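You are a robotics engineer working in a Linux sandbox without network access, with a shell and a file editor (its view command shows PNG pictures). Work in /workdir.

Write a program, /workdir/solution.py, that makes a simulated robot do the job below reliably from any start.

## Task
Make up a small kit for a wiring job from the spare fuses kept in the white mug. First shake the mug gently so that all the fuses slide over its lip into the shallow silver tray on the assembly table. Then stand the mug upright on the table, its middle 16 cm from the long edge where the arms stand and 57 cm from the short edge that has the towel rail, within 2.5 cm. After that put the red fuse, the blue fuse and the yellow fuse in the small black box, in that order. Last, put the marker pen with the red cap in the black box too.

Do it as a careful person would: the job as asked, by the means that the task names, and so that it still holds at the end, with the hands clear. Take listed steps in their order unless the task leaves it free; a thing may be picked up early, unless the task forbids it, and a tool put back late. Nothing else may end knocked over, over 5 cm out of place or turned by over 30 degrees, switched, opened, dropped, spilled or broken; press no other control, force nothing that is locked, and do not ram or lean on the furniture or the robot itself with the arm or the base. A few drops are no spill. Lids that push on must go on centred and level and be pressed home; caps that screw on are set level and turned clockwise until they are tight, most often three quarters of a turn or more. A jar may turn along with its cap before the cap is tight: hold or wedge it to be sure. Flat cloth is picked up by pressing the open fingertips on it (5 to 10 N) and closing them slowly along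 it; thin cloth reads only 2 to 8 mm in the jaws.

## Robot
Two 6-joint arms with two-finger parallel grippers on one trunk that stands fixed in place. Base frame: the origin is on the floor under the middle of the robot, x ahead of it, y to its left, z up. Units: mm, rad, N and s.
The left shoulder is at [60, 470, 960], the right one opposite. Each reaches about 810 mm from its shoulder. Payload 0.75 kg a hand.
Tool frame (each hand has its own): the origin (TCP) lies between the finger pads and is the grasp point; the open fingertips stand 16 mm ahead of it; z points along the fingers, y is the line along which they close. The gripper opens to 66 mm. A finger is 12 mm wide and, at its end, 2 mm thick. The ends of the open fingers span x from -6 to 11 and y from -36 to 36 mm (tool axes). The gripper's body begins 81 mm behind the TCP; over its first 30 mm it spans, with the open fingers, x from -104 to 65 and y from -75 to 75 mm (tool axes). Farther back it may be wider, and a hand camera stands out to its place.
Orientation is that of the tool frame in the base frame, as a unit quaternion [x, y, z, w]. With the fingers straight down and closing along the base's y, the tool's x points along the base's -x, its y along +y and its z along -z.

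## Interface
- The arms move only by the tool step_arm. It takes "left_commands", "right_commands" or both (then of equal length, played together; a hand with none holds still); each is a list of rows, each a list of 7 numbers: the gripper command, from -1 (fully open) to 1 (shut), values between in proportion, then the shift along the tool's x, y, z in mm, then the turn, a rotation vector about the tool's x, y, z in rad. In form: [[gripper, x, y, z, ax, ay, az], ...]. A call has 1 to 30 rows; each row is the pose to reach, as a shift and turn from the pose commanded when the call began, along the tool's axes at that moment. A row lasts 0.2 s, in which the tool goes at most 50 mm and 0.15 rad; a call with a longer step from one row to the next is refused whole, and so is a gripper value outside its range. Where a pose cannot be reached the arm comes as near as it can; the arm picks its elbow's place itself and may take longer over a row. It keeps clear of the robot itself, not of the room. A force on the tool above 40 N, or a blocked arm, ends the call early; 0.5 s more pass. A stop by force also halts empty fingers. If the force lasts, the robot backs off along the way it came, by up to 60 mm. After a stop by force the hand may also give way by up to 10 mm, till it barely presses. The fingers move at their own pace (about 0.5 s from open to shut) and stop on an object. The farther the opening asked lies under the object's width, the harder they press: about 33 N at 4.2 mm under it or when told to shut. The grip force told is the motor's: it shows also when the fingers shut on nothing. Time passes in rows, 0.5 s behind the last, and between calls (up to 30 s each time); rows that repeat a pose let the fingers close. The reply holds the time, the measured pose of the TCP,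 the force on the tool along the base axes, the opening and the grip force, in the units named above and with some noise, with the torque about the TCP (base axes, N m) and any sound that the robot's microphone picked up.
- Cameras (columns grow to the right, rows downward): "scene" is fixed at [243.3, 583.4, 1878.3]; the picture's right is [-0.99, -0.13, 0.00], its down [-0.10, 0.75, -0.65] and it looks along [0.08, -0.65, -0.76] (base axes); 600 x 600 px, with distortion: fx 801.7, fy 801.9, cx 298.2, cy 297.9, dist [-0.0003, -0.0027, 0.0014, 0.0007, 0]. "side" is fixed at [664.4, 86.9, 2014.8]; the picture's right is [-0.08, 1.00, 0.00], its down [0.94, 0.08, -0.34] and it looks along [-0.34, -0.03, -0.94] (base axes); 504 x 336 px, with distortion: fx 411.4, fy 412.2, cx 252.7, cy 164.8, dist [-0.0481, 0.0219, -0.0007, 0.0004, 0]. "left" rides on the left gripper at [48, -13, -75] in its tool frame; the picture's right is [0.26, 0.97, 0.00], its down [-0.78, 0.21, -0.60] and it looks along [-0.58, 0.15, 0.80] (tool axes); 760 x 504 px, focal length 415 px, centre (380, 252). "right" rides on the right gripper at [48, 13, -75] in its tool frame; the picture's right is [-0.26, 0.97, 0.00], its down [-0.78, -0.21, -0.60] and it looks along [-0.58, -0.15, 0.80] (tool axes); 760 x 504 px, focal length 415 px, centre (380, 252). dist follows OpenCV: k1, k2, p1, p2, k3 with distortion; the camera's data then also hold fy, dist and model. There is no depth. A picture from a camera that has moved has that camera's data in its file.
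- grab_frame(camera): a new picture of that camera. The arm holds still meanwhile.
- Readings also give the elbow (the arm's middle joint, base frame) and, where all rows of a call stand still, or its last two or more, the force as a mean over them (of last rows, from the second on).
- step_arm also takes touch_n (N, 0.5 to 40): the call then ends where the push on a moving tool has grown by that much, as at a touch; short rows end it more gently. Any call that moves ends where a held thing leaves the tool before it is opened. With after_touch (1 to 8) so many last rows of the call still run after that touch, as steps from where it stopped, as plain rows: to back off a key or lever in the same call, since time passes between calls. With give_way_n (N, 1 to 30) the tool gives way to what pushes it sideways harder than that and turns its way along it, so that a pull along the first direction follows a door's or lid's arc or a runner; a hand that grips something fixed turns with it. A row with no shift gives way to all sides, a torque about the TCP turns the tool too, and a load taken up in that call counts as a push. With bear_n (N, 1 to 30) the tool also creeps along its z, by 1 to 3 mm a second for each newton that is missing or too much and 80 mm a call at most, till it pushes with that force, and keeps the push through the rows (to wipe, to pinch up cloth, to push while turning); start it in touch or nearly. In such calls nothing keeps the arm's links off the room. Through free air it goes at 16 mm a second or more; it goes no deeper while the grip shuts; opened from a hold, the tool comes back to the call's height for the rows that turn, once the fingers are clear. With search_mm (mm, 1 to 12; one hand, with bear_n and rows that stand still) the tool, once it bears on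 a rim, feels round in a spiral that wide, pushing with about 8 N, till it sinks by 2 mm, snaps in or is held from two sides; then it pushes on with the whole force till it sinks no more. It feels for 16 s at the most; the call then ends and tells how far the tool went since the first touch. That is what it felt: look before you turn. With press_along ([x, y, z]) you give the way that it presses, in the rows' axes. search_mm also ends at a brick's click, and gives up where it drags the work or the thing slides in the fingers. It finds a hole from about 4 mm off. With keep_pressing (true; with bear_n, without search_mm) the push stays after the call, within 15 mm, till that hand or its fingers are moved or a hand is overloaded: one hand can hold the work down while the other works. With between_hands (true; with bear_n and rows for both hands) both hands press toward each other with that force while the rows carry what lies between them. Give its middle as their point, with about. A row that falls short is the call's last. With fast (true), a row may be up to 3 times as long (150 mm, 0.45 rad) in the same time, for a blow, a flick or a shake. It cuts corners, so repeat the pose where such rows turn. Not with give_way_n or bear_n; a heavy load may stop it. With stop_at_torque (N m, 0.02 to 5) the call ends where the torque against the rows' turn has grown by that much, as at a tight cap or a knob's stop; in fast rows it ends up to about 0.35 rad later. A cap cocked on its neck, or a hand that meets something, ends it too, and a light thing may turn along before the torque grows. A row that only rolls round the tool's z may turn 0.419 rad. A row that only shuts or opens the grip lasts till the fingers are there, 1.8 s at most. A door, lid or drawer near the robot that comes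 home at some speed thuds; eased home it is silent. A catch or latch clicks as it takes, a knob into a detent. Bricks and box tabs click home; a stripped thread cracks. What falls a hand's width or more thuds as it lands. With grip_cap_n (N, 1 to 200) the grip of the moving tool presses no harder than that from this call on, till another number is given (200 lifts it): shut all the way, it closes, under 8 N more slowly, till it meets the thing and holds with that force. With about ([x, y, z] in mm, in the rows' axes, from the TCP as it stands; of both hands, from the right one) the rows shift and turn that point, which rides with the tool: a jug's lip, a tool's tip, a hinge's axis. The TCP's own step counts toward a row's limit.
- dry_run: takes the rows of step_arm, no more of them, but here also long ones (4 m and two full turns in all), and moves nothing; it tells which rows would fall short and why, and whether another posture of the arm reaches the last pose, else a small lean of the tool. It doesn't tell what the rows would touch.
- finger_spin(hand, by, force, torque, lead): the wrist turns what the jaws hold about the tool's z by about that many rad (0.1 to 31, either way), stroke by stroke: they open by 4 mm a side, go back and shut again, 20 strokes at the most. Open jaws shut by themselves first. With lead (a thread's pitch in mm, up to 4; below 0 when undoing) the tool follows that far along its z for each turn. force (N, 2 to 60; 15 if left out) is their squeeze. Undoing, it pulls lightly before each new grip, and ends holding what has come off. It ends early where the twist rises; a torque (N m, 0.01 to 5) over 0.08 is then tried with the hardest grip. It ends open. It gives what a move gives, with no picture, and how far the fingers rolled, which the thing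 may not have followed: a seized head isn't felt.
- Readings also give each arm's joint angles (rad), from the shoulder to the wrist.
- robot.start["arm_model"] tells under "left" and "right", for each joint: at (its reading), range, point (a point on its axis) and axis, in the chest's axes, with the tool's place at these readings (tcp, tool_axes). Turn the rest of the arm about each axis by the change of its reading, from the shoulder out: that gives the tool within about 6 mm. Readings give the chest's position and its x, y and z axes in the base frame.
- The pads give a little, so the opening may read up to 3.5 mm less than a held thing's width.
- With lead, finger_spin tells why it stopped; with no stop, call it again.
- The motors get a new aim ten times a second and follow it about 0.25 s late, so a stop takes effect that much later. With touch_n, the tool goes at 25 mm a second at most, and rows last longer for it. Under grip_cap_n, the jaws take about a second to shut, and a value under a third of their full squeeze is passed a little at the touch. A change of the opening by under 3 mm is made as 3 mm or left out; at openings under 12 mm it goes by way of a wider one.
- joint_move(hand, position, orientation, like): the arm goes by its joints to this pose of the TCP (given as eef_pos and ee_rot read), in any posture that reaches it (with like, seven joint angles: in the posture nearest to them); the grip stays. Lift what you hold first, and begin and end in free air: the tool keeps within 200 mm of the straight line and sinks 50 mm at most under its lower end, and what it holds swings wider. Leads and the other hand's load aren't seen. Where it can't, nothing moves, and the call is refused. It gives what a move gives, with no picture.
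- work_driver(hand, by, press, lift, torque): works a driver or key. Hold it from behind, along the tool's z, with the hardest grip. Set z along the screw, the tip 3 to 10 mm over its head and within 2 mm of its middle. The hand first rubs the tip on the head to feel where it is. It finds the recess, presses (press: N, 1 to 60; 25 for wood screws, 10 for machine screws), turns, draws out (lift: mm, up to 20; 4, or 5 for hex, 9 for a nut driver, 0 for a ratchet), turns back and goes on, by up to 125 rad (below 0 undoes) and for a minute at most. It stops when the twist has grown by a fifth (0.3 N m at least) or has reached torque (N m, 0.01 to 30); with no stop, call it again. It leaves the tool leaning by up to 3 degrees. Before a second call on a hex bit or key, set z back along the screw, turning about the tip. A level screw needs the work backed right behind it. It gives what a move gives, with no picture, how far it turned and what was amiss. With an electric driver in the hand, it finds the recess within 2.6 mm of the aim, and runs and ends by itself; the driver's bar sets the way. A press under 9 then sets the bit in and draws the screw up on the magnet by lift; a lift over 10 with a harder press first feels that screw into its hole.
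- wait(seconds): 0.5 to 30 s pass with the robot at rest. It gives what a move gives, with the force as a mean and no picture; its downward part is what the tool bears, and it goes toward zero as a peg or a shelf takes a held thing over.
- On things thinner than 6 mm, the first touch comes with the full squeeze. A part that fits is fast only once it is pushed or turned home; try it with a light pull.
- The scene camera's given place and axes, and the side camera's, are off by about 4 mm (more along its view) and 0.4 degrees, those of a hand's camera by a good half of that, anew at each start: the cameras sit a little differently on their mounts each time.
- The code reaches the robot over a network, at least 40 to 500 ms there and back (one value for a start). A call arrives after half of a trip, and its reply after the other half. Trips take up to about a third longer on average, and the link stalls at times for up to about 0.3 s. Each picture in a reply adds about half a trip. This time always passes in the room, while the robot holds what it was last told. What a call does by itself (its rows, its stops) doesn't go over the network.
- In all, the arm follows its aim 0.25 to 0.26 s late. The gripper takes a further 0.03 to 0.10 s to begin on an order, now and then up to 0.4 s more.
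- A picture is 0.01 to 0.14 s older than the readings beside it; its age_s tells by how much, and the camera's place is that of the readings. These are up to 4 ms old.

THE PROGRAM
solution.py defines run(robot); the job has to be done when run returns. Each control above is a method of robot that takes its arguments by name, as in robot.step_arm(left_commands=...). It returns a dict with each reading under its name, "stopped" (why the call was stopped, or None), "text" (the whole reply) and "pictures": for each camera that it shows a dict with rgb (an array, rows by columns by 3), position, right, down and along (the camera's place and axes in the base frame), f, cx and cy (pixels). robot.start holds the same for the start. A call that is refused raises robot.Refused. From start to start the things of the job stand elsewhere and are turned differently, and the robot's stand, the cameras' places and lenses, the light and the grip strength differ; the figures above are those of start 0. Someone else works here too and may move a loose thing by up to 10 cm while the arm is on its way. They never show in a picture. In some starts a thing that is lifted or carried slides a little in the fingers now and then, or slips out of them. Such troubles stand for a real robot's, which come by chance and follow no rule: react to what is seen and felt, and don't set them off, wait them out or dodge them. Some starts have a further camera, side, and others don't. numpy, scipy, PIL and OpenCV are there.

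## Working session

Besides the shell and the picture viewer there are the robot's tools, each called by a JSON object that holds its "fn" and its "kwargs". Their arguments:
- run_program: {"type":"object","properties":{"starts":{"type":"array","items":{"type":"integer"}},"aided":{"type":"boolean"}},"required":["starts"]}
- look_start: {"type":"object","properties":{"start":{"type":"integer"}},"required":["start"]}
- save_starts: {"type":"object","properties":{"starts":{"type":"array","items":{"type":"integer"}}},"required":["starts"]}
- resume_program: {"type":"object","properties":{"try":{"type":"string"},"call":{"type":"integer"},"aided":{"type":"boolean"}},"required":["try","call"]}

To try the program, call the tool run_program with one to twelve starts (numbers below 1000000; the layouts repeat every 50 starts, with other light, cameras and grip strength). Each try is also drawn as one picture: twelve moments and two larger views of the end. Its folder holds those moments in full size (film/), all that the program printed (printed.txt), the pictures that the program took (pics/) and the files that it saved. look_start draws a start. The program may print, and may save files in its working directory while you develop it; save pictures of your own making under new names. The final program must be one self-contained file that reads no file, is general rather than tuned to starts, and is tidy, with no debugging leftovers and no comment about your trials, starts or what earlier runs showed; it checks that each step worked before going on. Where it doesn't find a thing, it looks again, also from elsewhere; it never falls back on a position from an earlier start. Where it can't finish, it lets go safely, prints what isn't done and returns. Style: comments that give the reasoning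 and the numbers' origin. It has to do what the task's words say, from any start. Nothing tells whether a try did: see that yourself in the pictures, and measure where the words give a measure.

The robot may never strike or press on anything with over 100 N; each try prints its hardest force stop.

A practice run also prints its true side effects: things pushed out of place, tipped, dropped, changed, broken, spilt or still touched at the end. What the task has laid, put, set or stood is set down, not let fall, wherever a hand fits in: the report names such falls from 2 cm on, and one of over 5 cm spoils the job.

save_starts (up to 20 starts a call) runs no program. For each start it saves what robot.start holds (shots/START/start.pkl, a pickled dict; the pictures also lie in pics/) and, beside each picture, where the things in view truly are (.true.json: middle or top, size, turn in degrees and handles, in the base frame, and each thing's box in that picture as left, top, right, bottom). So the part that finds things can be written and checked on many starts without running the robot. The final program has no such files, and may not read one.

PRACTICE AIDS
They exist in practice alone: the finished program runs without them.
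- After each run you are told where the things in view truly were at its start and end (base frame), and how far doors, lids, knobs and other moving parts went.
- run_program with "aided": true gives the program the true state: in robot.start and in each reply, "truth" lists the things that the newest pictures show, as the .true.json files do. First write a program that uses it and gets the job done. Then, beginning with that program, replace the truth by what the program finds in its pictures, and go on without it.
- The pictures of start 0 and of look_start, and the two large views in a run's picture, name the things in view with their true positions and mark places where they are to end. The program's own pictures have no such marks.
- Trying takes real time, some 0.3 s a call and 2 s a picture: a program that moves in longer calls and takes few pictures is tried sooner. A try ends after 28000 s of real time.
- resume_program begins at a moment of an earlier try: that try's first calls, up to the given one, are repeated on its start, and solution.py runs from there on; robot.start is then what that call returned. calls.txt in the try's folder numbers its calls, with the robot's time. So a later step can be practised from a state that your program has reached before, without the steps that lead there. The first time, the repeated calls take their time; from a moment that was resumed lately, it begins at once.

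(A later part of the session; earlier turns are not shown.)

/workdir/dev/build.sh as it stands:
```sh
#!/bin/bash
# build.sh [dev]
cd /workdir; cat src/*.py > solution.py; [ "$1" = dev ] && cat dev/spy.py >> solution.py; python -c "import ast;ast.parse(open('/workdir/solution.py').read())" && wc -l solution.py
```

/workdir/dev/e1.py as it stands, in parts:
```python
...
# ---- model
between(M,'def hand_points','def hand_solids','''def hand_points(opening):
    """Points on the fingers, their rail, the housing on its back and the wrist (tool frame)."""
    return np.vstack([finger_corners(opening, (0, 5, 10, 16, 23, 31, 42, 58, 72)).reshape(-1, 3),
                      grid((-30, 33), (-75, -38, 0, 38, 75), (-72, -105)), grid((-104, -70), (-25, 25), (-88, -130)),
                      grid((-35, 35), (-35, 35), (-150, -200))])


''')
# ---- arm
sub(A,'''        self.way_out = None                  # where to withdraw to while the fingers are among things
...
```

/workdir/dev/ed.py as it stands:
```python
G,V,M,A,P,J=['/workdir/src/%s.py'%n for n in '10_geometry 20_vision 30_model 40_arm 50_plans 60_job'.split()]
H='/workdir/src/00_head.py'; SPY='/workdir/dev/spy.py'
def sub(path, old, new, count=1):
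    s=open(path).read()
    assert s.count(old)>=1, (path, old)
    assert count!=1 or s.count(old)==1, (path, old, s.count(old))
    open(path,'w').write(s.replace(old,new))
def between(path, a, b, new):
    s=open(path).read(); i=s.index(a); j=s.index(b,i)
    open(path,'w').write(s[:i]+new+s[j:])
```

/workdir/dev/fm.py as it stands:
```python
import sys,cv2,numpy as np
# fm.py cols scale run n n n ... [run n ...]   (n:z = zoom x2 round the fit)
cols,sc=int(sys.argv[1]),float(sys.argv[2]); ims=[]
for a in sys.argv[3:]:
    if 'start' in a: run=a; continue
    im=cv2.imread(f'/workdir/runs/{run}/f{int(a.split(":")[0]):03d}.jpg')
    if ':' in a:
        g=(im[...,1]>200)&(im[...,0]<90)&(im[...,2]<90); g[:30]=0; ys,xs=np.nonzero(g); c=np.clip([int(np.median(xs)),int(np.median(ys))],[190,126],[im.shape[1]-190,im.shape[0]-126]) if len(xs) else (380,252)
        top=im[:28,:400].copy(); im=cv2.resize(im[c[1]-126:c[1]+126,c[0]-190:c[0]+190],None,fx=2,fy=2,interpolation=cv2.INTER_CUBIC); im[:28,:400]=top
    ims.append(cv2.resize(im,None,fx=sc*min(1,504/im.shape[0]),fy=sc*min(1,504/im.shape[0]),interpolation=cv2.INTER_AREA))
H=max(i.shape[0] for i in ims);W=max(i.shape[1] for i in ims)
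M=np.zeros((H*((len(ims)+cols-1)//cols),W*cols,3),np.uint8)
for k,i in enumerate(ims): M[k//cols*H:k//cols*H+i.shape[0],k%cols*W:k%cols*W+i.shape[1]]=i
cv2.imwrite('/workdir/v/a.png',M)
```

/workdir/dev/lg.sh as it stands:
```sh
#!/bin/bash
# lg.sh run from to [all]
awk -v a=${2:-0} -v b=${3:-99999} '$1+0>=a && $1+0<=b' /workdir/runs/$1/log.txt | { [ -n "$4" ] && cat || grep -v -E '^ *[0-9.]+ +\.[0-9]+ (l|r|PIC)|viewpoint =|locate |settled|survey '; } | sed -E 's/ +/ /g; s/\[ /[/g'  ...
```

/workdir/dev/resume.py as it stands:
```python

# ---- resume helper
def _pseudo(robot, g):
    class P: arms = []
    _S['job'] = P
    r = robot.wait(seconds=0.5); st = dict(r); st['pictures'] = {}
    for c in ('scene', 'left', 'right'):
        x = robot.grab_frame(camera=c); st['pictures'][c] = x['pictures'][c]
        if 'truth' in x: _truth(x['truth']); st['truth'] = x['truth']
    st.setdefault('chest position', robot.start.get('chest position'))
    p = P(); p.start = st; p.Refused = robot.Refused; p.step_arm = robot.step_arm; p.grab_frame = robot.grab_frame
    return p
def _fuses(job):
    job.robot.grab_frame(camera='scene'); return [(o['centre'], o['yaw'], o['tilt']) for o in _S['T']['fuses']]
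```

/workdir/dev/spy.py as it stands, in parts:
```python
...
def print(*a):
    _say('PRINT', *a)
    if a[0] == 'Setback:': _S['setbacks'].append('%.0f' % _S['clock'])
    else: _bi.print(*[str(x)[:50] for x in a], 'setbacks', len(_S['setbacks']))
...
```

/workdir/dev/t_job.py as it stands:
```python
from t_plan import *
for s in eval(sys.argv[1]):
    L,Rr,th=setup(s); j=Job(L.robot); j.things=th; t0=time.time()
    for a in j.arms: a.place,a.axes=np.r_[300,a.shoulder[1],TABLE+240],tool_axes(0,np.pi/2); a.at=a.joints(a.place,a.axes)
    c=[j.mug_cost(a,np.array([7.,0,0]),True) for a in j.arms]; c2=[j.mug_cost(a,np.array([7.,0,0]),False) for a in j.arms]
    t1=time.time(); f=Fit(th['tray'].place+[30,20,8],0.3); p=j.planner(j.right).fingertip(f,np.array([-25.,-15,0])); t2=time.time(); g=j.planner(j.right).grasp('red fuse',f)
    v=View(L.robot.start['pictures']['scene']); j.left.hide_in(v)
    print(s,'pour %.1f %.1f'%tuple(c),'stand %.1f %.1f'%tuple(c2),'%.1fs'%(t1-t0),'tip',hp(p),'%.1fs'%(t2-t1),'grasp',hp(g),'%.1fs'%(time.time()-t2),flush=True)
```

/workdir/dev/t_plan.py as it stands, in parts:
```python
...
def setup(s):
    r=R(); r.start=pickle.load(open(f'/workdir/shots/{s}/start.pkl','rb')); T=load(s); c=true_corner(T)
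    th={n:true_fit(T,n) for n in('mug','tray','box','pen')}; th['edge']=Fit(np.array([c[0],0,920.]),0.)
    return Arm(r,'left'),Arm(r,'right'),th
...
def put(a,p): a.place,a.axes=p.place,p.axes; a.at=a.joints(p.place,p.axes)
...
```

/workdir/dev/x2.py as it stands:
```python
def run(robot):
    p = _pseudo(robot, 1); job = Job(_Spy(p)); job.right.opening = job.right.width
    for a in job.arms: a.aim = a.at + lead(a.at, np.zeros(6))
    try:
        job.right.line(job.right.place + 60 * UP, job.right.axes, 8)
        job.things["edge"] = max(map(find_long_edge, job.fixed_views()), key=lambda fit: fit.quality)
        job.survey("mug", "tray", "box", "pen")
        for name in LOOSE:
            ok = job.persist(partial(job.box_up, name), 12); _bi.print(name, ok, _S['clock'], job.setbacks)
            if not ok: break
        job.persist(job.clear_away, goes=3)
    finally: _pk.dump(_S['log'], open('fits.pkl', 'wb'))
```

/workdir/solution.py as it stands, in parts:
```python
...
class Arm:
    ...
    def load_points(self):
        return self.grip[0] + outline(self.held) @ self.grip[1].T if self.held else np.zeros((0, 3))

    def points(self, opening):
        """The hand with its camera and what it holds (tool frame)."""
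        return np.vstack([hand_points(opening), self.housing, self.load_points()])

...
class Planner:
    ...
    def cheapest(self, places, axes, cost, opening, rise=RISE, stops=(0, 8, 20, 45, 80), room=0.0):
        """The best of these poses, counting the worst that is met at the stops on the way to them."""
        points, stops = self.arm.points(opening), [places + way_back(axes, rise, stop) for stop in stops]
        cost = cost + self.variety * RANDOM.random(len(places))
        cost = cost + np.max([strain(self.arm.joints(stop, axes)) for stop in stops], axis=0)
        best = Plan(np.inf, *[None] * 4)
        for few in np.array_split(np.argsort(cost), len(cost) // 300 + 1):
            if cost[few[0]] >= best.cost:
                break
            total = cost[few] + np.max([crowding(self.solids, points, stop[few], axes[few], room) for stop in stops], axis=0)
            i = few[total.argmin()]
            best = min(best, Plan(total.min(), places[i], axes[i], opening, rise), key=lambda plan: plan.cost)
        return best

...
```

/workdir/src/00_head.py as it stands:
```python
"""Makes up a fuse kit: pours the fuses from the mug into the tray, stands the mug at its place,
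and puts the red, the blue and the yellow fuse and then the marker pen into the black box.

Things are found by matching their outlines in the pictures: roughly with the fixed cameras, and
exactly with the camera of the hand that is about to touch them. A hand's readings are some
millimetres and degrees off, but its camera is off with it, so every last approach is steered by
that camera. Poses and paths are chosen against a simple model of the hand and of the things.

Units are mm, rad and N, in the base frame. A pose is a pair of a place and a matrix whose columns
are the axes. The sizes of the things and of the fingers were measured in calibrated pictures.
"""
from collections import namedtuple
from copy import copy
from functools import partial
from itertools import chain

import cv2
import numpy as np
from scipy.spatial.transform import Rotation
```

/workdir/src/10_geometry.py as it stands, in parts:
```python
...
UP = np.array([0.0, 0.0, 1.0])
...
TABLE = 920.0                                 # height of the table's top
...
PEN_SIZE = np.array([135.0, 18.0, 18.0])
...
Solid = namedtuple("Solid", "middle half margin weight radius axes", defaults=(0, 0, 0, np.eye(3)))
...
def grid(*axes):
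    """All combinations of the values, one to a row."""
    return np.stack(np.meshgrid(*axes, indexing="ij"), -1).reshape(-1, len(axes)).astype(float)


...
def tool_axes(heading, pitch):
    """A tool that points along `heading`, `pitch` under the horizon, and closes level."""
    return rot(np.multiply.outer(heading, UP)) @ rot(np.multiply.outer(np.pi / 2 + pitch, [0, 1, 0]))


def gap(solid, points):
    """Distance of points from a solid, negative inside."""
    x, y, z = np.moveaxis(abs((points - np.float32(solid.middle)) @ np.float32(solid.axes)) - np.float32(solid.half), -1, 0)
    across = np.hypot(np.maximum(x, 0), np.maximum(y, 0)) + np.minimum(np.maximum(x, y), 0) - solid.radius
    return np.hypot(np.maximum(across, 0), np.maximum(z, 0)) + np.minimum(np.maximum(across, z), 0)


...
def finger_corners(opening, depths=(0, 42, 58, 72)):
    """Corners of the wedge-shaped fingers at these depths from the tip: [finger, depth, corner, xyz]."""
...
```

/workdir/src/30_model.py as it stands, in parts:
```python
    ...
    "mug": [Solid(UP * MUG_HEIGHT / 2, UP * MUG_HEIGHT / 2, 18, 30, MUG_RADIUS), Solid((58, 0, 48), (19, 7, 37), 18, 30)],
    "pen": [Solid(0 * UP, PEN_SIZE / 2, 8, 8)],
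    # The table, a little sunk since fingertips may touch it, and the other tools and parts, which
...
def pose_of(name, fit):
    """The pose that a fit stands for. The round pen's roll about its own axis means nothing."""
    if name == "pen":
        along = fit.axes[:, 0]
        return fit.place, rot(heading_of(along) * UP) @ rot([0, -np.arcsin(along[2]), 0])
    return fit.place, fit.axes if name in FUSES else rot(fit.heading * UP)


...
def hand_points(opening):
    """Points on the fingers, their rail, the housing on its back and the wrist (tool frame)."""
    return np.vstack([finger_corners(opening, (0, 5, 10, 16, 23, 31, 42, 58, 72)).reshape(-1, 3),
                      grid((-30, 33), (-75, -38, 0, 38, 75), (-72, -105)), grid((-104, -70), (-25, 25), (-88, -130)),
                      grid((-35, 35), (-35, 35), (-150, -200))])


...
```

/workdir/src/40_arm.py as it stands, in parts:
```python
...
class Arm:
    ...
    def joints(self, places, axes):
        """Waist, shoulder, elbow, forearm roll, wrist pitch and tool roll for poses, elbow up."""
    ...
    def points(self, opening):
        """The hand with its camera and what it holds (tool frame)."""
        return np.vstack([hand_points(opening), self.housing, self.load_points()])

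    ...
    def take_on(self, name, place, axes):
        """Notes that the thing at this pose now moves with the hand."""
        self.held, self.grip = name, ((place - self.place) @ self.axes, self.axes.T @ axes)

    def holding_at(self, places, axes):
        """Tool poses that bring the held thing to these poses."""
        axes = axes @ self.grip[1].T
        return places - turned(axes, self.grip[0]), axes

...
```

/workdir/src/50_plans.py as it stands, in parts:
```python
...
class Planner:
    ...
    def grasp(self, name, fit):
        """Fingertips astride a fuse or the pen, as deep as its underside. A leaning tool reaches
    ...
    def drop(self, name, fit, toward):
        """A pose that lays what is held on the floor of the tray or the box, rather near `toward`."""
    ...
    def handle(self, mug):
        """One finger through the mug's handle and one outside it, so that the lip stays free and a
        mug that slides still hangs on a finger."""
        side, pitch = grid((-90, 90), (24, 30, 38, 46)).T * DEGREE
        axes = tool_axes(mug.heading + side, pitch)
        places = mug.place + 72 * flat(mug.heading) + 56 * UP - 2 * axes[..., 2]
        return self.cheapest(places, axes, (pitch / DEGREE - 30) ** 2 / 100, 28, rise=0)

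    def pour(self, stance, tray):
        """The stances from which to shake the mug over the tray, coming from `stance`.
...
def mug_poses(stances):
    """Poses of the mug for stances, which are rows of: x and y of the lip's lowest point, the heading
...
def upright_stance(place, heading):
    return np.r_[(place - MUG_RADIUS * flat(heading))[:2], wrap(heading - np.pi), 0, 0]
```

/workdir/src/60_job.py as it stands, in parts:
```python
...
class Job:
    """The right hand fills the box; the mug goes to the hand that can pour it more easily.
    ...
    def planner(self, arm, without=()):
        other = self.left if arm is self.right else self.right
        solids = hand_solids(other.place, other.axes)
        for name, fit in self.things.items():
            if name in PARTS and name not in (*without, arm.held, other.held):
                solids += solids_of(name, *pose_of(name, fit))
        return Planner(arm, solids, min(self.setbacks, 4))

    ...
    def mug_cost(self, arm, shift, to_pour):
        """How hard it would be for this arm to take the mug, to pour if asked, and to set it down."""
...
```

```bash
cd /workdir && W=140 dev/lg.sh 024_start34 637 696 all | grep -v "grasp =\|fingertip ="; python dev/fm.py 3 0.6 024_start34 $(grep -E '^ *(6[3-9][0-9]|7[0-4][0-9])\.[0-9] +#' runs/024_start34/log.txt | grep -E 'blue' | sed -E 's/.*#([0-9]+).*/\1/' | head -6 | tr '\n' ' ')
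```

```text
 638.0 .48 r 9 [476.8 -49.2 1071.2] F [-10. -10. -2.] w 66.0 0.1 J [51 90 122] 
 638.0 .49 PIC right
 638.0 #18 search tray [564.3 -19.8 917. ] h 108 tilt [-0.6 -6.6] q 0.91 seen 0.78 ERR [-3.7 16.2 -3. ] yaw 4.3 ttilt 0 0.6s
 638.0 find_fuse red fuse None
 638.0 #19 find_fuse blue fuse [595. -38. 932.9] h 110 tilt [-20.4 -0.1] q 0.78 seen 0.84 ERR [-3.6 18.1 1.6] yaw 4.6 ttilt 17 2.4s
 638.0 #20 find_fuse yellow fuse [610.9 -67.8 934.6] h 23 tilt [-1.5 -1.6] q 0.84 seen 0.84 ERR [15.6 -4.3 2.4] yaw 8.3 ttilt 17 2.4s
 638.0 fuses_in = blue fuse yellow fuse 
 638.0 TRUE fuses [([607.0, -195.0, 928.0], 7.0, 0), ([593.0, -58.0, 932.0], -75.0, 17), ([614.0, -83.0, 928.0], 15.0, 180)]
 638.0 take right blue fuse Plan(14.8 at [588.9 -39.2 940.3] h -152 p 40 open 53)
 638.0 steer right blue fuse Plan(14.8 at [588.9 -39.2 940.3] h -152 p 40 open 53) 70 30
 658.3 .50 r 30 [526.4 -63.5 994.2] F [2. 3. 6.] w 66.0 0.1 J [54 126 80] 
 660.7 .51 r 7 [521.2 -52.1 982.1] F [2. 3. 4.] w 66.0 0.0 J [54 135 71] 
 662.5 .52 r 4 [521. -52. 981.6] F [1. 1. 3.] w 53.0 0.1 J [54 135 71] 
 664.3 .53 r 4 [537.2 -47.4 986.3] F [-14. -16. -1.] w 53.0 0.0 J [58 127 71] 
 664.3 .54 PIC right
 664.3 #21 refine blue fuse [583. -32.8 934.9] h 113 tilt [-19.4 -1.9] q 0.85 seen 0.84 ERR [-15.5 23. 3.5] yaw 8.0 ttilt 17 0.5s
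 667.7 .55 r 6 [567.6 -37.7 967.7] F [-4. -4. 2.] w 53.0 0.0 J [67 117 63] 
 667.7 .56 PIC right
 667.7 #22 refine blue fuse [585.4 -35.3 937.3] h 113 tilt [-19.4 -1.9] q 0.81 seen 0.84 ERR [-13.1 20.5 5.9] yaw 7.8 ttilt 17 0.6s
 667.7 steer = [579.3 -36.8 944.7] [] 
 671.0 .57 r 5 [580.3 -37.7 964.7] F [-15. -17. 2.] w 53.0 0.1 J [71 112 63] 
 672.8 .58 r 5 [582. -38.5 965.8] F [4. 3. 13.] w 53.0 0.1 J [71 112 63] 
 674.2 .59 r 2 [583.1 -39.2 966.1] F [6. 5. 15.] w 53.0 0.0 J [71 112 62] 
 675.5 .60 r 2 [585.7 -42.5 964.6] F [8. 6. 15.] w 53.0 0.2 J [71 112 62] 
 677.9 .61 r 8 [586.7 -44.1 963.7] F [-7. -9. 2.] w 53.0 0.1 J [71 113 62] 
 677.9 press = 21.9 | off [7.4 -7.3 21. ]
 677.9 PRINT Setback: a finger landed beside the blue fuse on something else
 677.9 recover 
 679.9 .62 l 4 [301. 468.1 1154.2] F [-2. -2. -2.] w 65.8 0.1 J [-34 160 189] ['heard: thud']
 681.6 .63 r 4 [586.7 -43.8 963.5] F [-6. -8. 2.] w 53.0 0.1 J [71 113 62] 
 684.3 .64 r 9 [586.5 -43.1 979.4] F [0. -1. -8.] w 53.0 0.1 J [70 109 65] 
 687.2 .65 r 10 [525.5 -48.2 982.9] F [14. 18. -2.] w 53.0 0.0 J [53 136 65] 
 687.2 box_up blue fuse
 687.2 fuses_in box
 687.2 locate right box
 687.2 viewpoint = Plan(6.5 at [494.6 -207.9 1063.5] h 14 p 78 open 66) 
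 694.1 .66 r 30 [492.2 -203.1 1069.6] F [-20. -12. -10.] w 53.0 0.0 J [39 102 152] 
 696.0 .67 r 4 [493.4 -203.7 1069.4] F [-0. -0. 4.] w 66.0 0.0 J [39 102 152] 
 696.0 MOVED pen [450.0, -45.0, 929.0] 75.0 -> [142.0, -123.0, 54.0] 45.0 36
 696.0 .68 PIC right
 696.0 #23 search box [580.9 -183.9 915.5] h 102 tilt [-1.7 -5.6] q 0.93 seen 0.81 ERR [-1.1 16.1 -4. ] yaw 4.7 ttilt 0 0.6s
 696.0 #24 find_fuse red fuse [599.9 -171.4 931.1] h 193 tilt [1.7 2.6] q 0.91 seen 0.84 ERR [-5.8 17.8 2.8] yaw 5.7 ttilt 0 2.4s
 696.0 find_fuse blue fuse None
 696.0 find_fuse yellow fuse None
 696.0 fuses_in = red fuse 
 696.0 TRUE fuses [([607.0, -195.0, 928.0], 7.0, 0), ([593.0, -58.0, 932.0], -75.0, 17), ([614.0, -83.0, 928.0], 15.0, 180)]
 696.0 fetch_fuse blue fuse
 696.0 fuses_in tray
 696.0 locate right tray
 696.0 viewpoint = Plan(6.3 at [469.4 -55.7 1056.1] h -33 p 54 open 66) 
```

View /workdir/v/a.png

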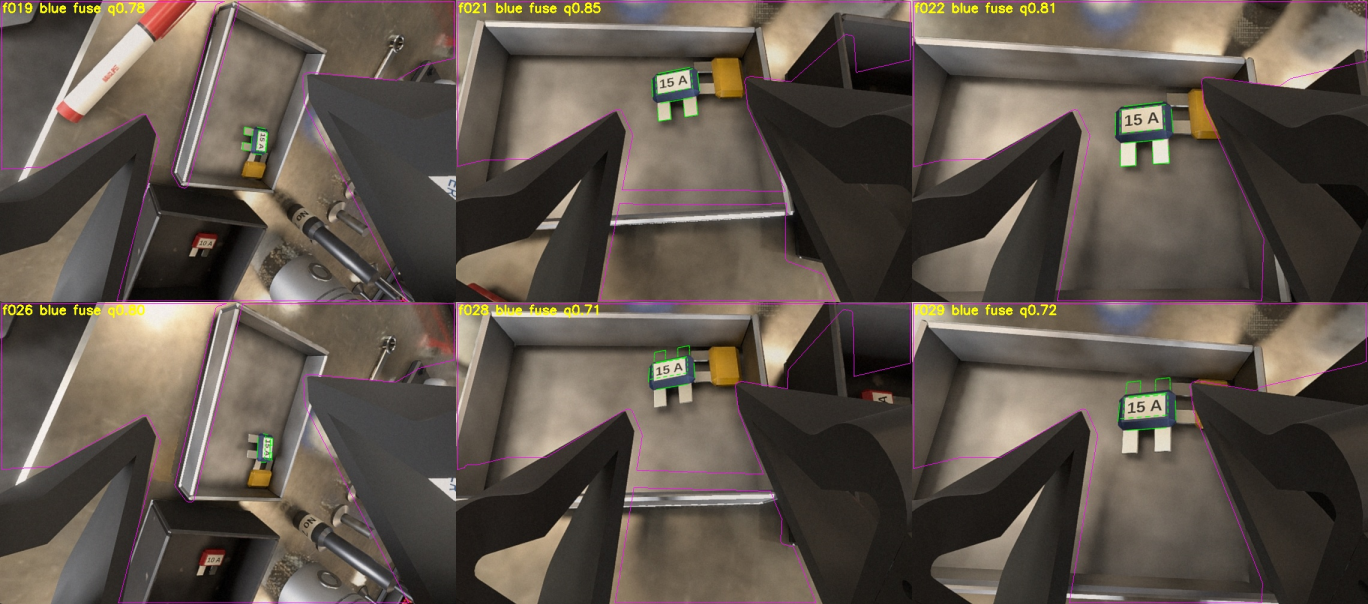

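```bash
cd /workdir/dev && export OMP_NUM_THREADS=1 OPENBLAS_NUM_THREADS=1 && python - <<'E'
from ed import *
between(M,"def hand_points","def hand_solids",'''def hand_points(opening):
    """Points on the fingers, their rail, the housing on its back and the wrist (tool frame). The
    housing stands out by 104 mm, and is given 20 more for what a tilt error does that far out."""
    return np.vstack([finger_corners(opening, (0, 5, 10, 16, 23, 31, 42, 50, 58, 72)).reshape(-1, 3),
                      grid((-30, 33), range(-75, 76, 25), (-72, -105)), grid((-124, -98, -72, -46), (-32, 0, 32), (-76, -130)),
                      grid((-35, 35), (-35, 35), (-150, -200))])


''')
sub(M,'"pen": [Solid(0 * UP, PEN_SIZE / 2, 8, 8)],','"pen": [Solid(0 * UP, PEN_SIZE / 2, 8, 15)],    # a knock may roll it off the table')
E
grep -n "hand_points\|\"pen\"" ../src/50_plans.py | head; timeout 500 python t_job.py "[34,17,40,38,0,9,32]"; cat t_plan.py | tail -5 | cut -c1-100
```

```text
13:         "pen": [((0, 1, 0), (0, 0, 0), 18, 0)]}
103:        if arm.held == "pen":    # longer than the box: 42 degrees leave it 5 mm to each wall
117:        return self.cheapest(places, axes, cost, arm.width + 8, 200, room=0 if arm.held == "pen" else 7)
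34 pour 5.3 1638.6 stand 0.0 959.3 0.8s tip 46.1 h  29 p 35 0.3s grasp 28.7 h  24 p 30 1.0s
17 pour 8.6 382.2 stand 0.0 113.3 0.7s tip 14.1 h  42 p 45 0.3s grasp 12.8 h  38 p 40 1.0s
40 pour 9.4 1281.2 stand 0.0 708.7 0.6s tip 13.7 h  51 p 45 0.2s grasp 10.1 h  24 p 40 0.7s
38 pour 27.1 716.4 stand 0.0 242.6 0.5s tip 8.4 h  44 p 50 0.2s grasp 8.5 h  24 p 40 0.7s
0 pour 18.1 7.7 stand 0.0 0.0 0.6s tip 1.0 h  24 p 55 0.2s grasp 2.0 h  17 p 50 0.7s
9 pour 7.7 12.6 stand 0.0 0.3 0.4s tip 0.7 h  65 p 60 0.2s grasp 1.7 h  17 p 70 0.7s
32 pour 4.4 9.3 stand 0.0 0.0 0.4s tip 0.2 h  59 p 75 0.2s grasp 0.7 h 107 p 70 0.7s
    m=th['mug']; D=rot(np.cross(UP,-flat(m.heading))*12*DEGREE); L.take_on('mug',p.place+D@(m.place-
    st,c=Planner(L,sol(th,['mug'])).pour(upright_stance(m.place,m.heading),th['tray']); o+=' | pour 
    p=Planner(Rr,sol(th)).grasp('pen',th['pen']); o+=' | pen '+hp(p); put(Rr,p); Rr.width=16; Rr.tak
    p=Planner(Rr,sol(th,['pen'])).drop('box',th['box'],th['box'].place); o+=' drop '+hp(p)
    print(o,'%.1fs'%(time.time()-t0),flush=True)
```

```bash
cd /workdir/dev && export OMP_NUM_THREADS=1 OPENBLAS_NUM_THREADS=1 && cat > t_job2.py <<'E'
from t_plan import *
for s in range(50):
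    L,Rr,th=setup(s); j=Job(L.robot); j.things=th
    for a in j.arms: a.place,a.axes=np.r_[300,a.shoulder[1],TABLE+240],tool_axes(0,np.pi/2); a.at=a.joints(a.place,a.axes)
    c=[j.mug_cost(a,np.array([5.,0,0]),True) for a in j.arms]; a=j.right
    p=j.planner(a).grasp('pen',th['pen']); put(a,p); a.width=16; a.take_on('pen',*pose_of('pen',th['pen'])); q=j.planner(a).drop('box',th['box'],th['box'].place)
    print('%2d pour %s %4.1f pen %4.1f drop %4.1f'%(s,'LR'[np.argmin(c)],min(c),p.cost,q.cost),flush=True)
E
(SRC=/workdir/src_bak4 python t_job2.py > /tmp/a.txt & python t_job2.py > /tmp/b.txt; wait); paste /tmp/a.txt /tmp/b.txt | awk '($4-$12)^2>1 || ($6-$14)^2>1 || ($8-$16)^2>1 || $12>12 || $14>6 || $16>8'
```

```text
 0 pour R  5.2 pen  0.0 drop  0.2	 0 pour R  7.6 pen  0.0 drop  0.2
 1 pour R  3.4 pen  0.0 drop  0.2	 1 pour R  6.5 pen  0.0 drop  0.2
 3 pour L  3.2 pen  0.2 drop  0.3	 3 pour L  5.4 pen  0.2 drop  0.3
 4 pour L  4.2 pen  0.1 drop  0.3	 4 pour R  9.1 pen  0.1 drop  0.3
 6 pour L  3.7 pen  0.1 drop  0.2	 6 pour L  5.1 pen  0.1 drop  0.2
 8 pour L  3.5 pen  0.0 drop  0.2	 8 pour R 10.2 pen  0.0 drop  0.2
 9 pour L  4.6 pen  0.0 drop  0.2	 9 pour L  7.7 pen  0.0 drop  0.2
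10 pour L  3.4 pen  0.2 drop  0.2	10 pour L  6.8 pen  0.2 drop  0.2
13 pour L  3.0 pen  0.3 drop  0.2	13 pour L  4.4 pen  0.3 drop  0.2
14 pour L  5.8 pen  0.0 drop  0.2	14 pour L 27.4 pen  0.0 drop  0.3
15 pour L  2.8 pen  0.0 drop  0.2	15 pour L  5.7 pen  0.0 drop  0.2
16 pour L  2.7 pen  0.3 drop  0.3	16 pour L  4.3 pen  0.3 drop  0.3
17 pour L  6.2 pen  0.9 drop  0.8	17 pour L  8.6 pen  0.9 drop  0.8
18 pour R  3.9 pen  0.1 drop  0.2	18 pour R  4.9 pen  0.1 drop  0.2
20 pour R  9.1 pen  0.2 drop  0.3	20 pour R 33.6 pen  0.2 drop  0.3
21 pour L  4.1 pen  0.1 drop  0.2	21 pour L  5.4 pen  0.1 drop  0.2
22 pour L  2.1 pen  0.1 drop  0.2	22 pour L  4.4 pen  0.1 drop  0.2
23 pour L  2.0 pen  0.1 drop  0.2	23 pour L  3.1 pen  0.1 drop  0.2
24 pour L  6.6 pen  0.3 drop  0.3	24 pour R 16.0 pen  0.3 drop  0.3
25 pour R  4.8 pen  0.0 drop  0.1	25 pour L  7.0 pen  0.0 drop  0.1
26 pour L  2.4 pen  0.1 drop  0.2	26 pour L  3.6 pen  0.1 drop  0.2
27 pour L  3.3 pen  0.3 drop  0.2	27 pour L  5.6 pen  0.3 drop  0.2
28 pour L  4.6 pen  0.0 drop  0.1	28 pour L  6.7 pen  0.0 drop  0.3
30 pour L  3.8 pen  0.3 drop  0.1	30 pour L  6.2 pen  0.3 drop  0.1
31 pour R  4.1 pen  0.0 drop  0.2	31 pour R  6.3 pen  0.0 drop  0.2
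33 pour L  3.5 pen  0.0 drop  0.2	33 pour R  8.5 pen  0.0 drop  0.2
35 pour L  2.0 pen  0.2 drop  0.2	35 pour L  5.0 pen  0.2 drop  0.2
36 pour L  3.8 pen  0.0 drop  0.2	36 pour L  6.5 pen  0.0 drop  0.2
37 pour L  2.7 pen  0.0 drop  0.1	37 pour L  7.4 pen  0.0 drop  0.1
38 pour L  5.4 pen  0.3 drop  0.2	38 pour L 27.1 pen  0.3 drop  0.2
40 pour L  3.8 pen  0.7 drop  0.2	40 pour L  9.4 pen  0.7 drop  0.2
41 pour L  4.2 pen  0.1 drop  0.1	41 pour L  5.5 pen  0.1 drop  0.1
42 pour R  4.5 pen  0.0 drop  0.1	42 pour L  6.5 pen  0.0 drop  0.1
43 pour L  6.4 pen  0.1 drop  0.3	43 pour L  7.7 pen  0.1 drop  0.3
44 pour L  2.7 pen  0.0 drop  0.2	44 pour L  4.4 pen  0.0 drop  0.2
45 pour L  4.7 pen  0.3 drop  0.3	45 pour L 24.1 pen  0.3 drop  0.3
46 pour L  5.3 pen  0.0 drop  0.2	46 pour R  9.5 pen  0.0 drop  0.2
48 pour L  2.4 pen  0.2 drop  0.1	48 pour L  4.2 pen  0.2 drop  0.1
49 pour R  2.0 pen  0.0 drop  0.2	49 pour R  4.4 pen  0.0 drop  0.2
```

```bash
cd /workdir/dev && export OMP_NUM_THREADS=1 OPENBLAS_NUM_THREADS=1 && cat > t_job3.py <<'E'
from t_plan import *
for s,side in ((14,0),(38,0),(20,1),(45,0),(4,0),(24,0)):
    L,Rr,th=setup(s); j=Job(L.robot); j.things=th
    for a in j.arms: a.place,a.axes=np.r_[300,a.shoulder[1],TABLE+240],tool_axes(0,np.pi/2); a.at=a.joints(a.place,a.axes)
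    a=j.arms[side]; pl=j.planner(a,['mug']); p=pl.handle(th['mug']); put(a,p); a.width=10; m=th['mug']; a.take_on('mug',*pose_of('mug',m))
    s0=upright_stance(m.place,m.heading); st,c=pl.pour(s0,th['tray']); path=np.vstack([np.linspace(s0,st[0],10),st[1:]]); P,A=a.holding_at(*mug_poses(path)); pts=a.points(10)
    print(s,'handle %.1f pour %.1f'%(p.cost,c),np.degrees(st[0,2:4]))
    W=P[:,None]+pts@np.swapaxes(A,1,2)
    for k,so in enumerate(pl.solids):
        g=gap(so,W); i,n=np.unravel_index(g.argmin(),g.shape)
        if g.min()<so.margin: print('    solid',k,so.half,'gap %.1f'%g.min(),'step',i,pts[n],W[i,n])
E
python t_job3.py;  echo; SRC=/workdir/src_bak4 python t_job3.py
```

```text
14 handle 0.0 pour 27.4 [50. 10.]
    solid 12 (300, 2000, 100) gap -10.2 step 14 [-124.  -32.  -76.] [ 520.2  118.9 1005. ]
38 handle 0.0 pour 27.1 [50.  0.]
    solid 12 (300, 2000, 100) gap -10.0 step 14 [-124.  -32.  -76.] [ 620.   127.2 1005.5]
20 handle 0.3 pour 32.9 [-90. -20.]
45 handle 0.0 pour 24.1 [ 30. -20.]
    solid 5 [80.  4. 15.] gap 1.3 step 14 [ -30.   75. -105.] [384.8  93.9 946.3]
    solid 12 (300, 2000, 100) gap -4.5 step 14 [-124.  -32.  -76.] [514.5 132.7 999.3]
4 handle 0.0 pour 15.3 [40.  0.]
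    solid 12 (300, 2000, 100) gap -4.0 step 13 [-124.  -32.  -76.] [ 564.    50.8 1029.4]
24 handle 0.0 pour 20.7 [40.  0.]
    solid 6 [ 4.  60.  27.5] gap 0.2 step 9 [ 38.7 105.8  46.9] [ 326.9 -197.5  975.2]
    solid 12 (300, 2000, 100) gap -5.1 step 14 [-124.  -32.  -76.] [ 515.1   22.7 1005.5]

14 handle 0.0 pour 5.8 [40.  0.]
    solid 12 (300, 2000, 100) gap 8.8 step 14 [-104.  -25.  -88.] [ 501.2  121.6 1007.4]
38 handle 0.0 pour 5.4 [50.  0.]
20 handle 0.3 pour 8.5 [-50. -10.]
    solid 12 (300, 2000, 100) gap 5.4 step 14 [-104.   25.  -88.] [ 504.6  -99.7 1009.8]
45 handle 0.0 pour 4.7 [40.  0.]
4 handle 0.0 pour 4.2 [40. 10.]
    solid 12 (300, 2000, 100) gap 7.0 step 13 [-104.  -25.  -88.] [ 553.    45.7 1032. ]
24 handle 0.0 pour 6.6 [ 30. -10.]
```

```bash
cd /workdir/dev && export OMP_NUM_THREADS=1 OPENBLAS_NUM_THREADS=1 && python - <<'E'
from ed import *
between(M,"def hand_points","def hand_solids",'''def hand_points(opening, spare):
    """Points on the fingers, their rail, the wrist, and the housing on the hand's back, which is
    made larger by `spare` (tool frame)."""
    return np.vstack([finger_corners(opening, (0, 5, 10, 16, 23, 31, 42, 50, 58, 72)).reshape(-1, 3),
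                      grid((-30, 33), range(-75, 76, 25), (-72, -105)), grid((-35, 35), (-35, 35), (-150, -200)),
                      grid(np.linspace(-104 - spare, -46, 4), (-25, 0, 25), (-88 + spare / 2, -130))])


''')
sub(A,'''    def points(self, opening):
        """The hand with its camera and what it holds (tool frame)."""
        return np.vstack([hand_points(opening), self.housing, self.load_points()])''','''    def points(self, opening, spare=0):
        """The hand with its camera and what it holds (tool frame)."""
        return np.vstack([hand_points(opening, spare), self.housing, self.load_points()])''')
sub(P,'''        """The best of these poses, counting the worst that is met at the stops on the way to them."""
        points, stops = self.arm.points(opening),''','''        """The best of these poses, counting the worst that is met at the stops on the way to them.
        A hand that leans on its back brings its housing down, by more if it is truly tilted."""
        points, stops = self.arm.points(opening, spare=22),''')
E
python t_job2.py > /tmp/b.txt; paste /tmp/a.txt /tmp/b.txt | awk '($4-$12)^2>1 || ($6-$14)^2>1 || ($8-$16)^2>1 || $12>12 || $14>6 || $16>8'; cd ..; cat src/*.py dev/spy.py dev/resume.py dev/x2.py > solution.py
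```

```text
(no output)
```

{"fn": "resume_program", "kwargs": {"try": "019_start34", "call": 224, "aided": true}}

```text
start 34: the program ran to its end; ended at 1024 s after 208 calls; force stops 0; side effects: none; picture: runs/025_start34/film.png
truly, at the start (base frame, mm): mug middle [562.0, 180.0, 967.0], turned -180.0 degrees; parts tray middle [567.0, 22.0, 935.0], turned -76.0 degrees; assembly table top [832.0, -173.0, 920.0], turned -90.0 degrees; fuse middle [582.0, 168.0, 931.0], turned -90.0 degrees; parts tray middle [581.0, -200.0, 947.0], turned -83.0 degrees; fuse middle [582.0, 193.0, 936.0], turned -90.0 degrees; fuse middle [582.0, 195.0, 943.0], turned -98.0 degrees; marker pen middle [450.0, -45.0, 929.0], turned 75.0 degrees
truly, at the end (base frame, mm): mug middle [589.0, 167.0, 967.0], turned -83.0 degrees; parts tray middle [569.0, -39.0, 935.0], turned -76.0 degrees; assembly table top [832.0, -173.0, 920.0], turned -90.0 degrees; fuse middle [599.0, -204.0, 928.0], turned 6.0 degrees; parts tray middle [585.0, -201.0, 947.0], turned -83.0 degrees; fuse middle [549.0, -205.0, 928.0], turned -86.0 degrees; fuse middle [605.0, -161.0, 928.0], turned 49.0 degrees; marker pen middle [589.0, -197.0, 941.0], turned 54.0 degrees
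red fuse True 631.8 0
blue fuse True 747.1 0
yellow fuse True 916.1 0
pen True 1015.8 0
```

```bash
cd /workdir && dev/build.sh dev
```

```text
1508 solution.py
```

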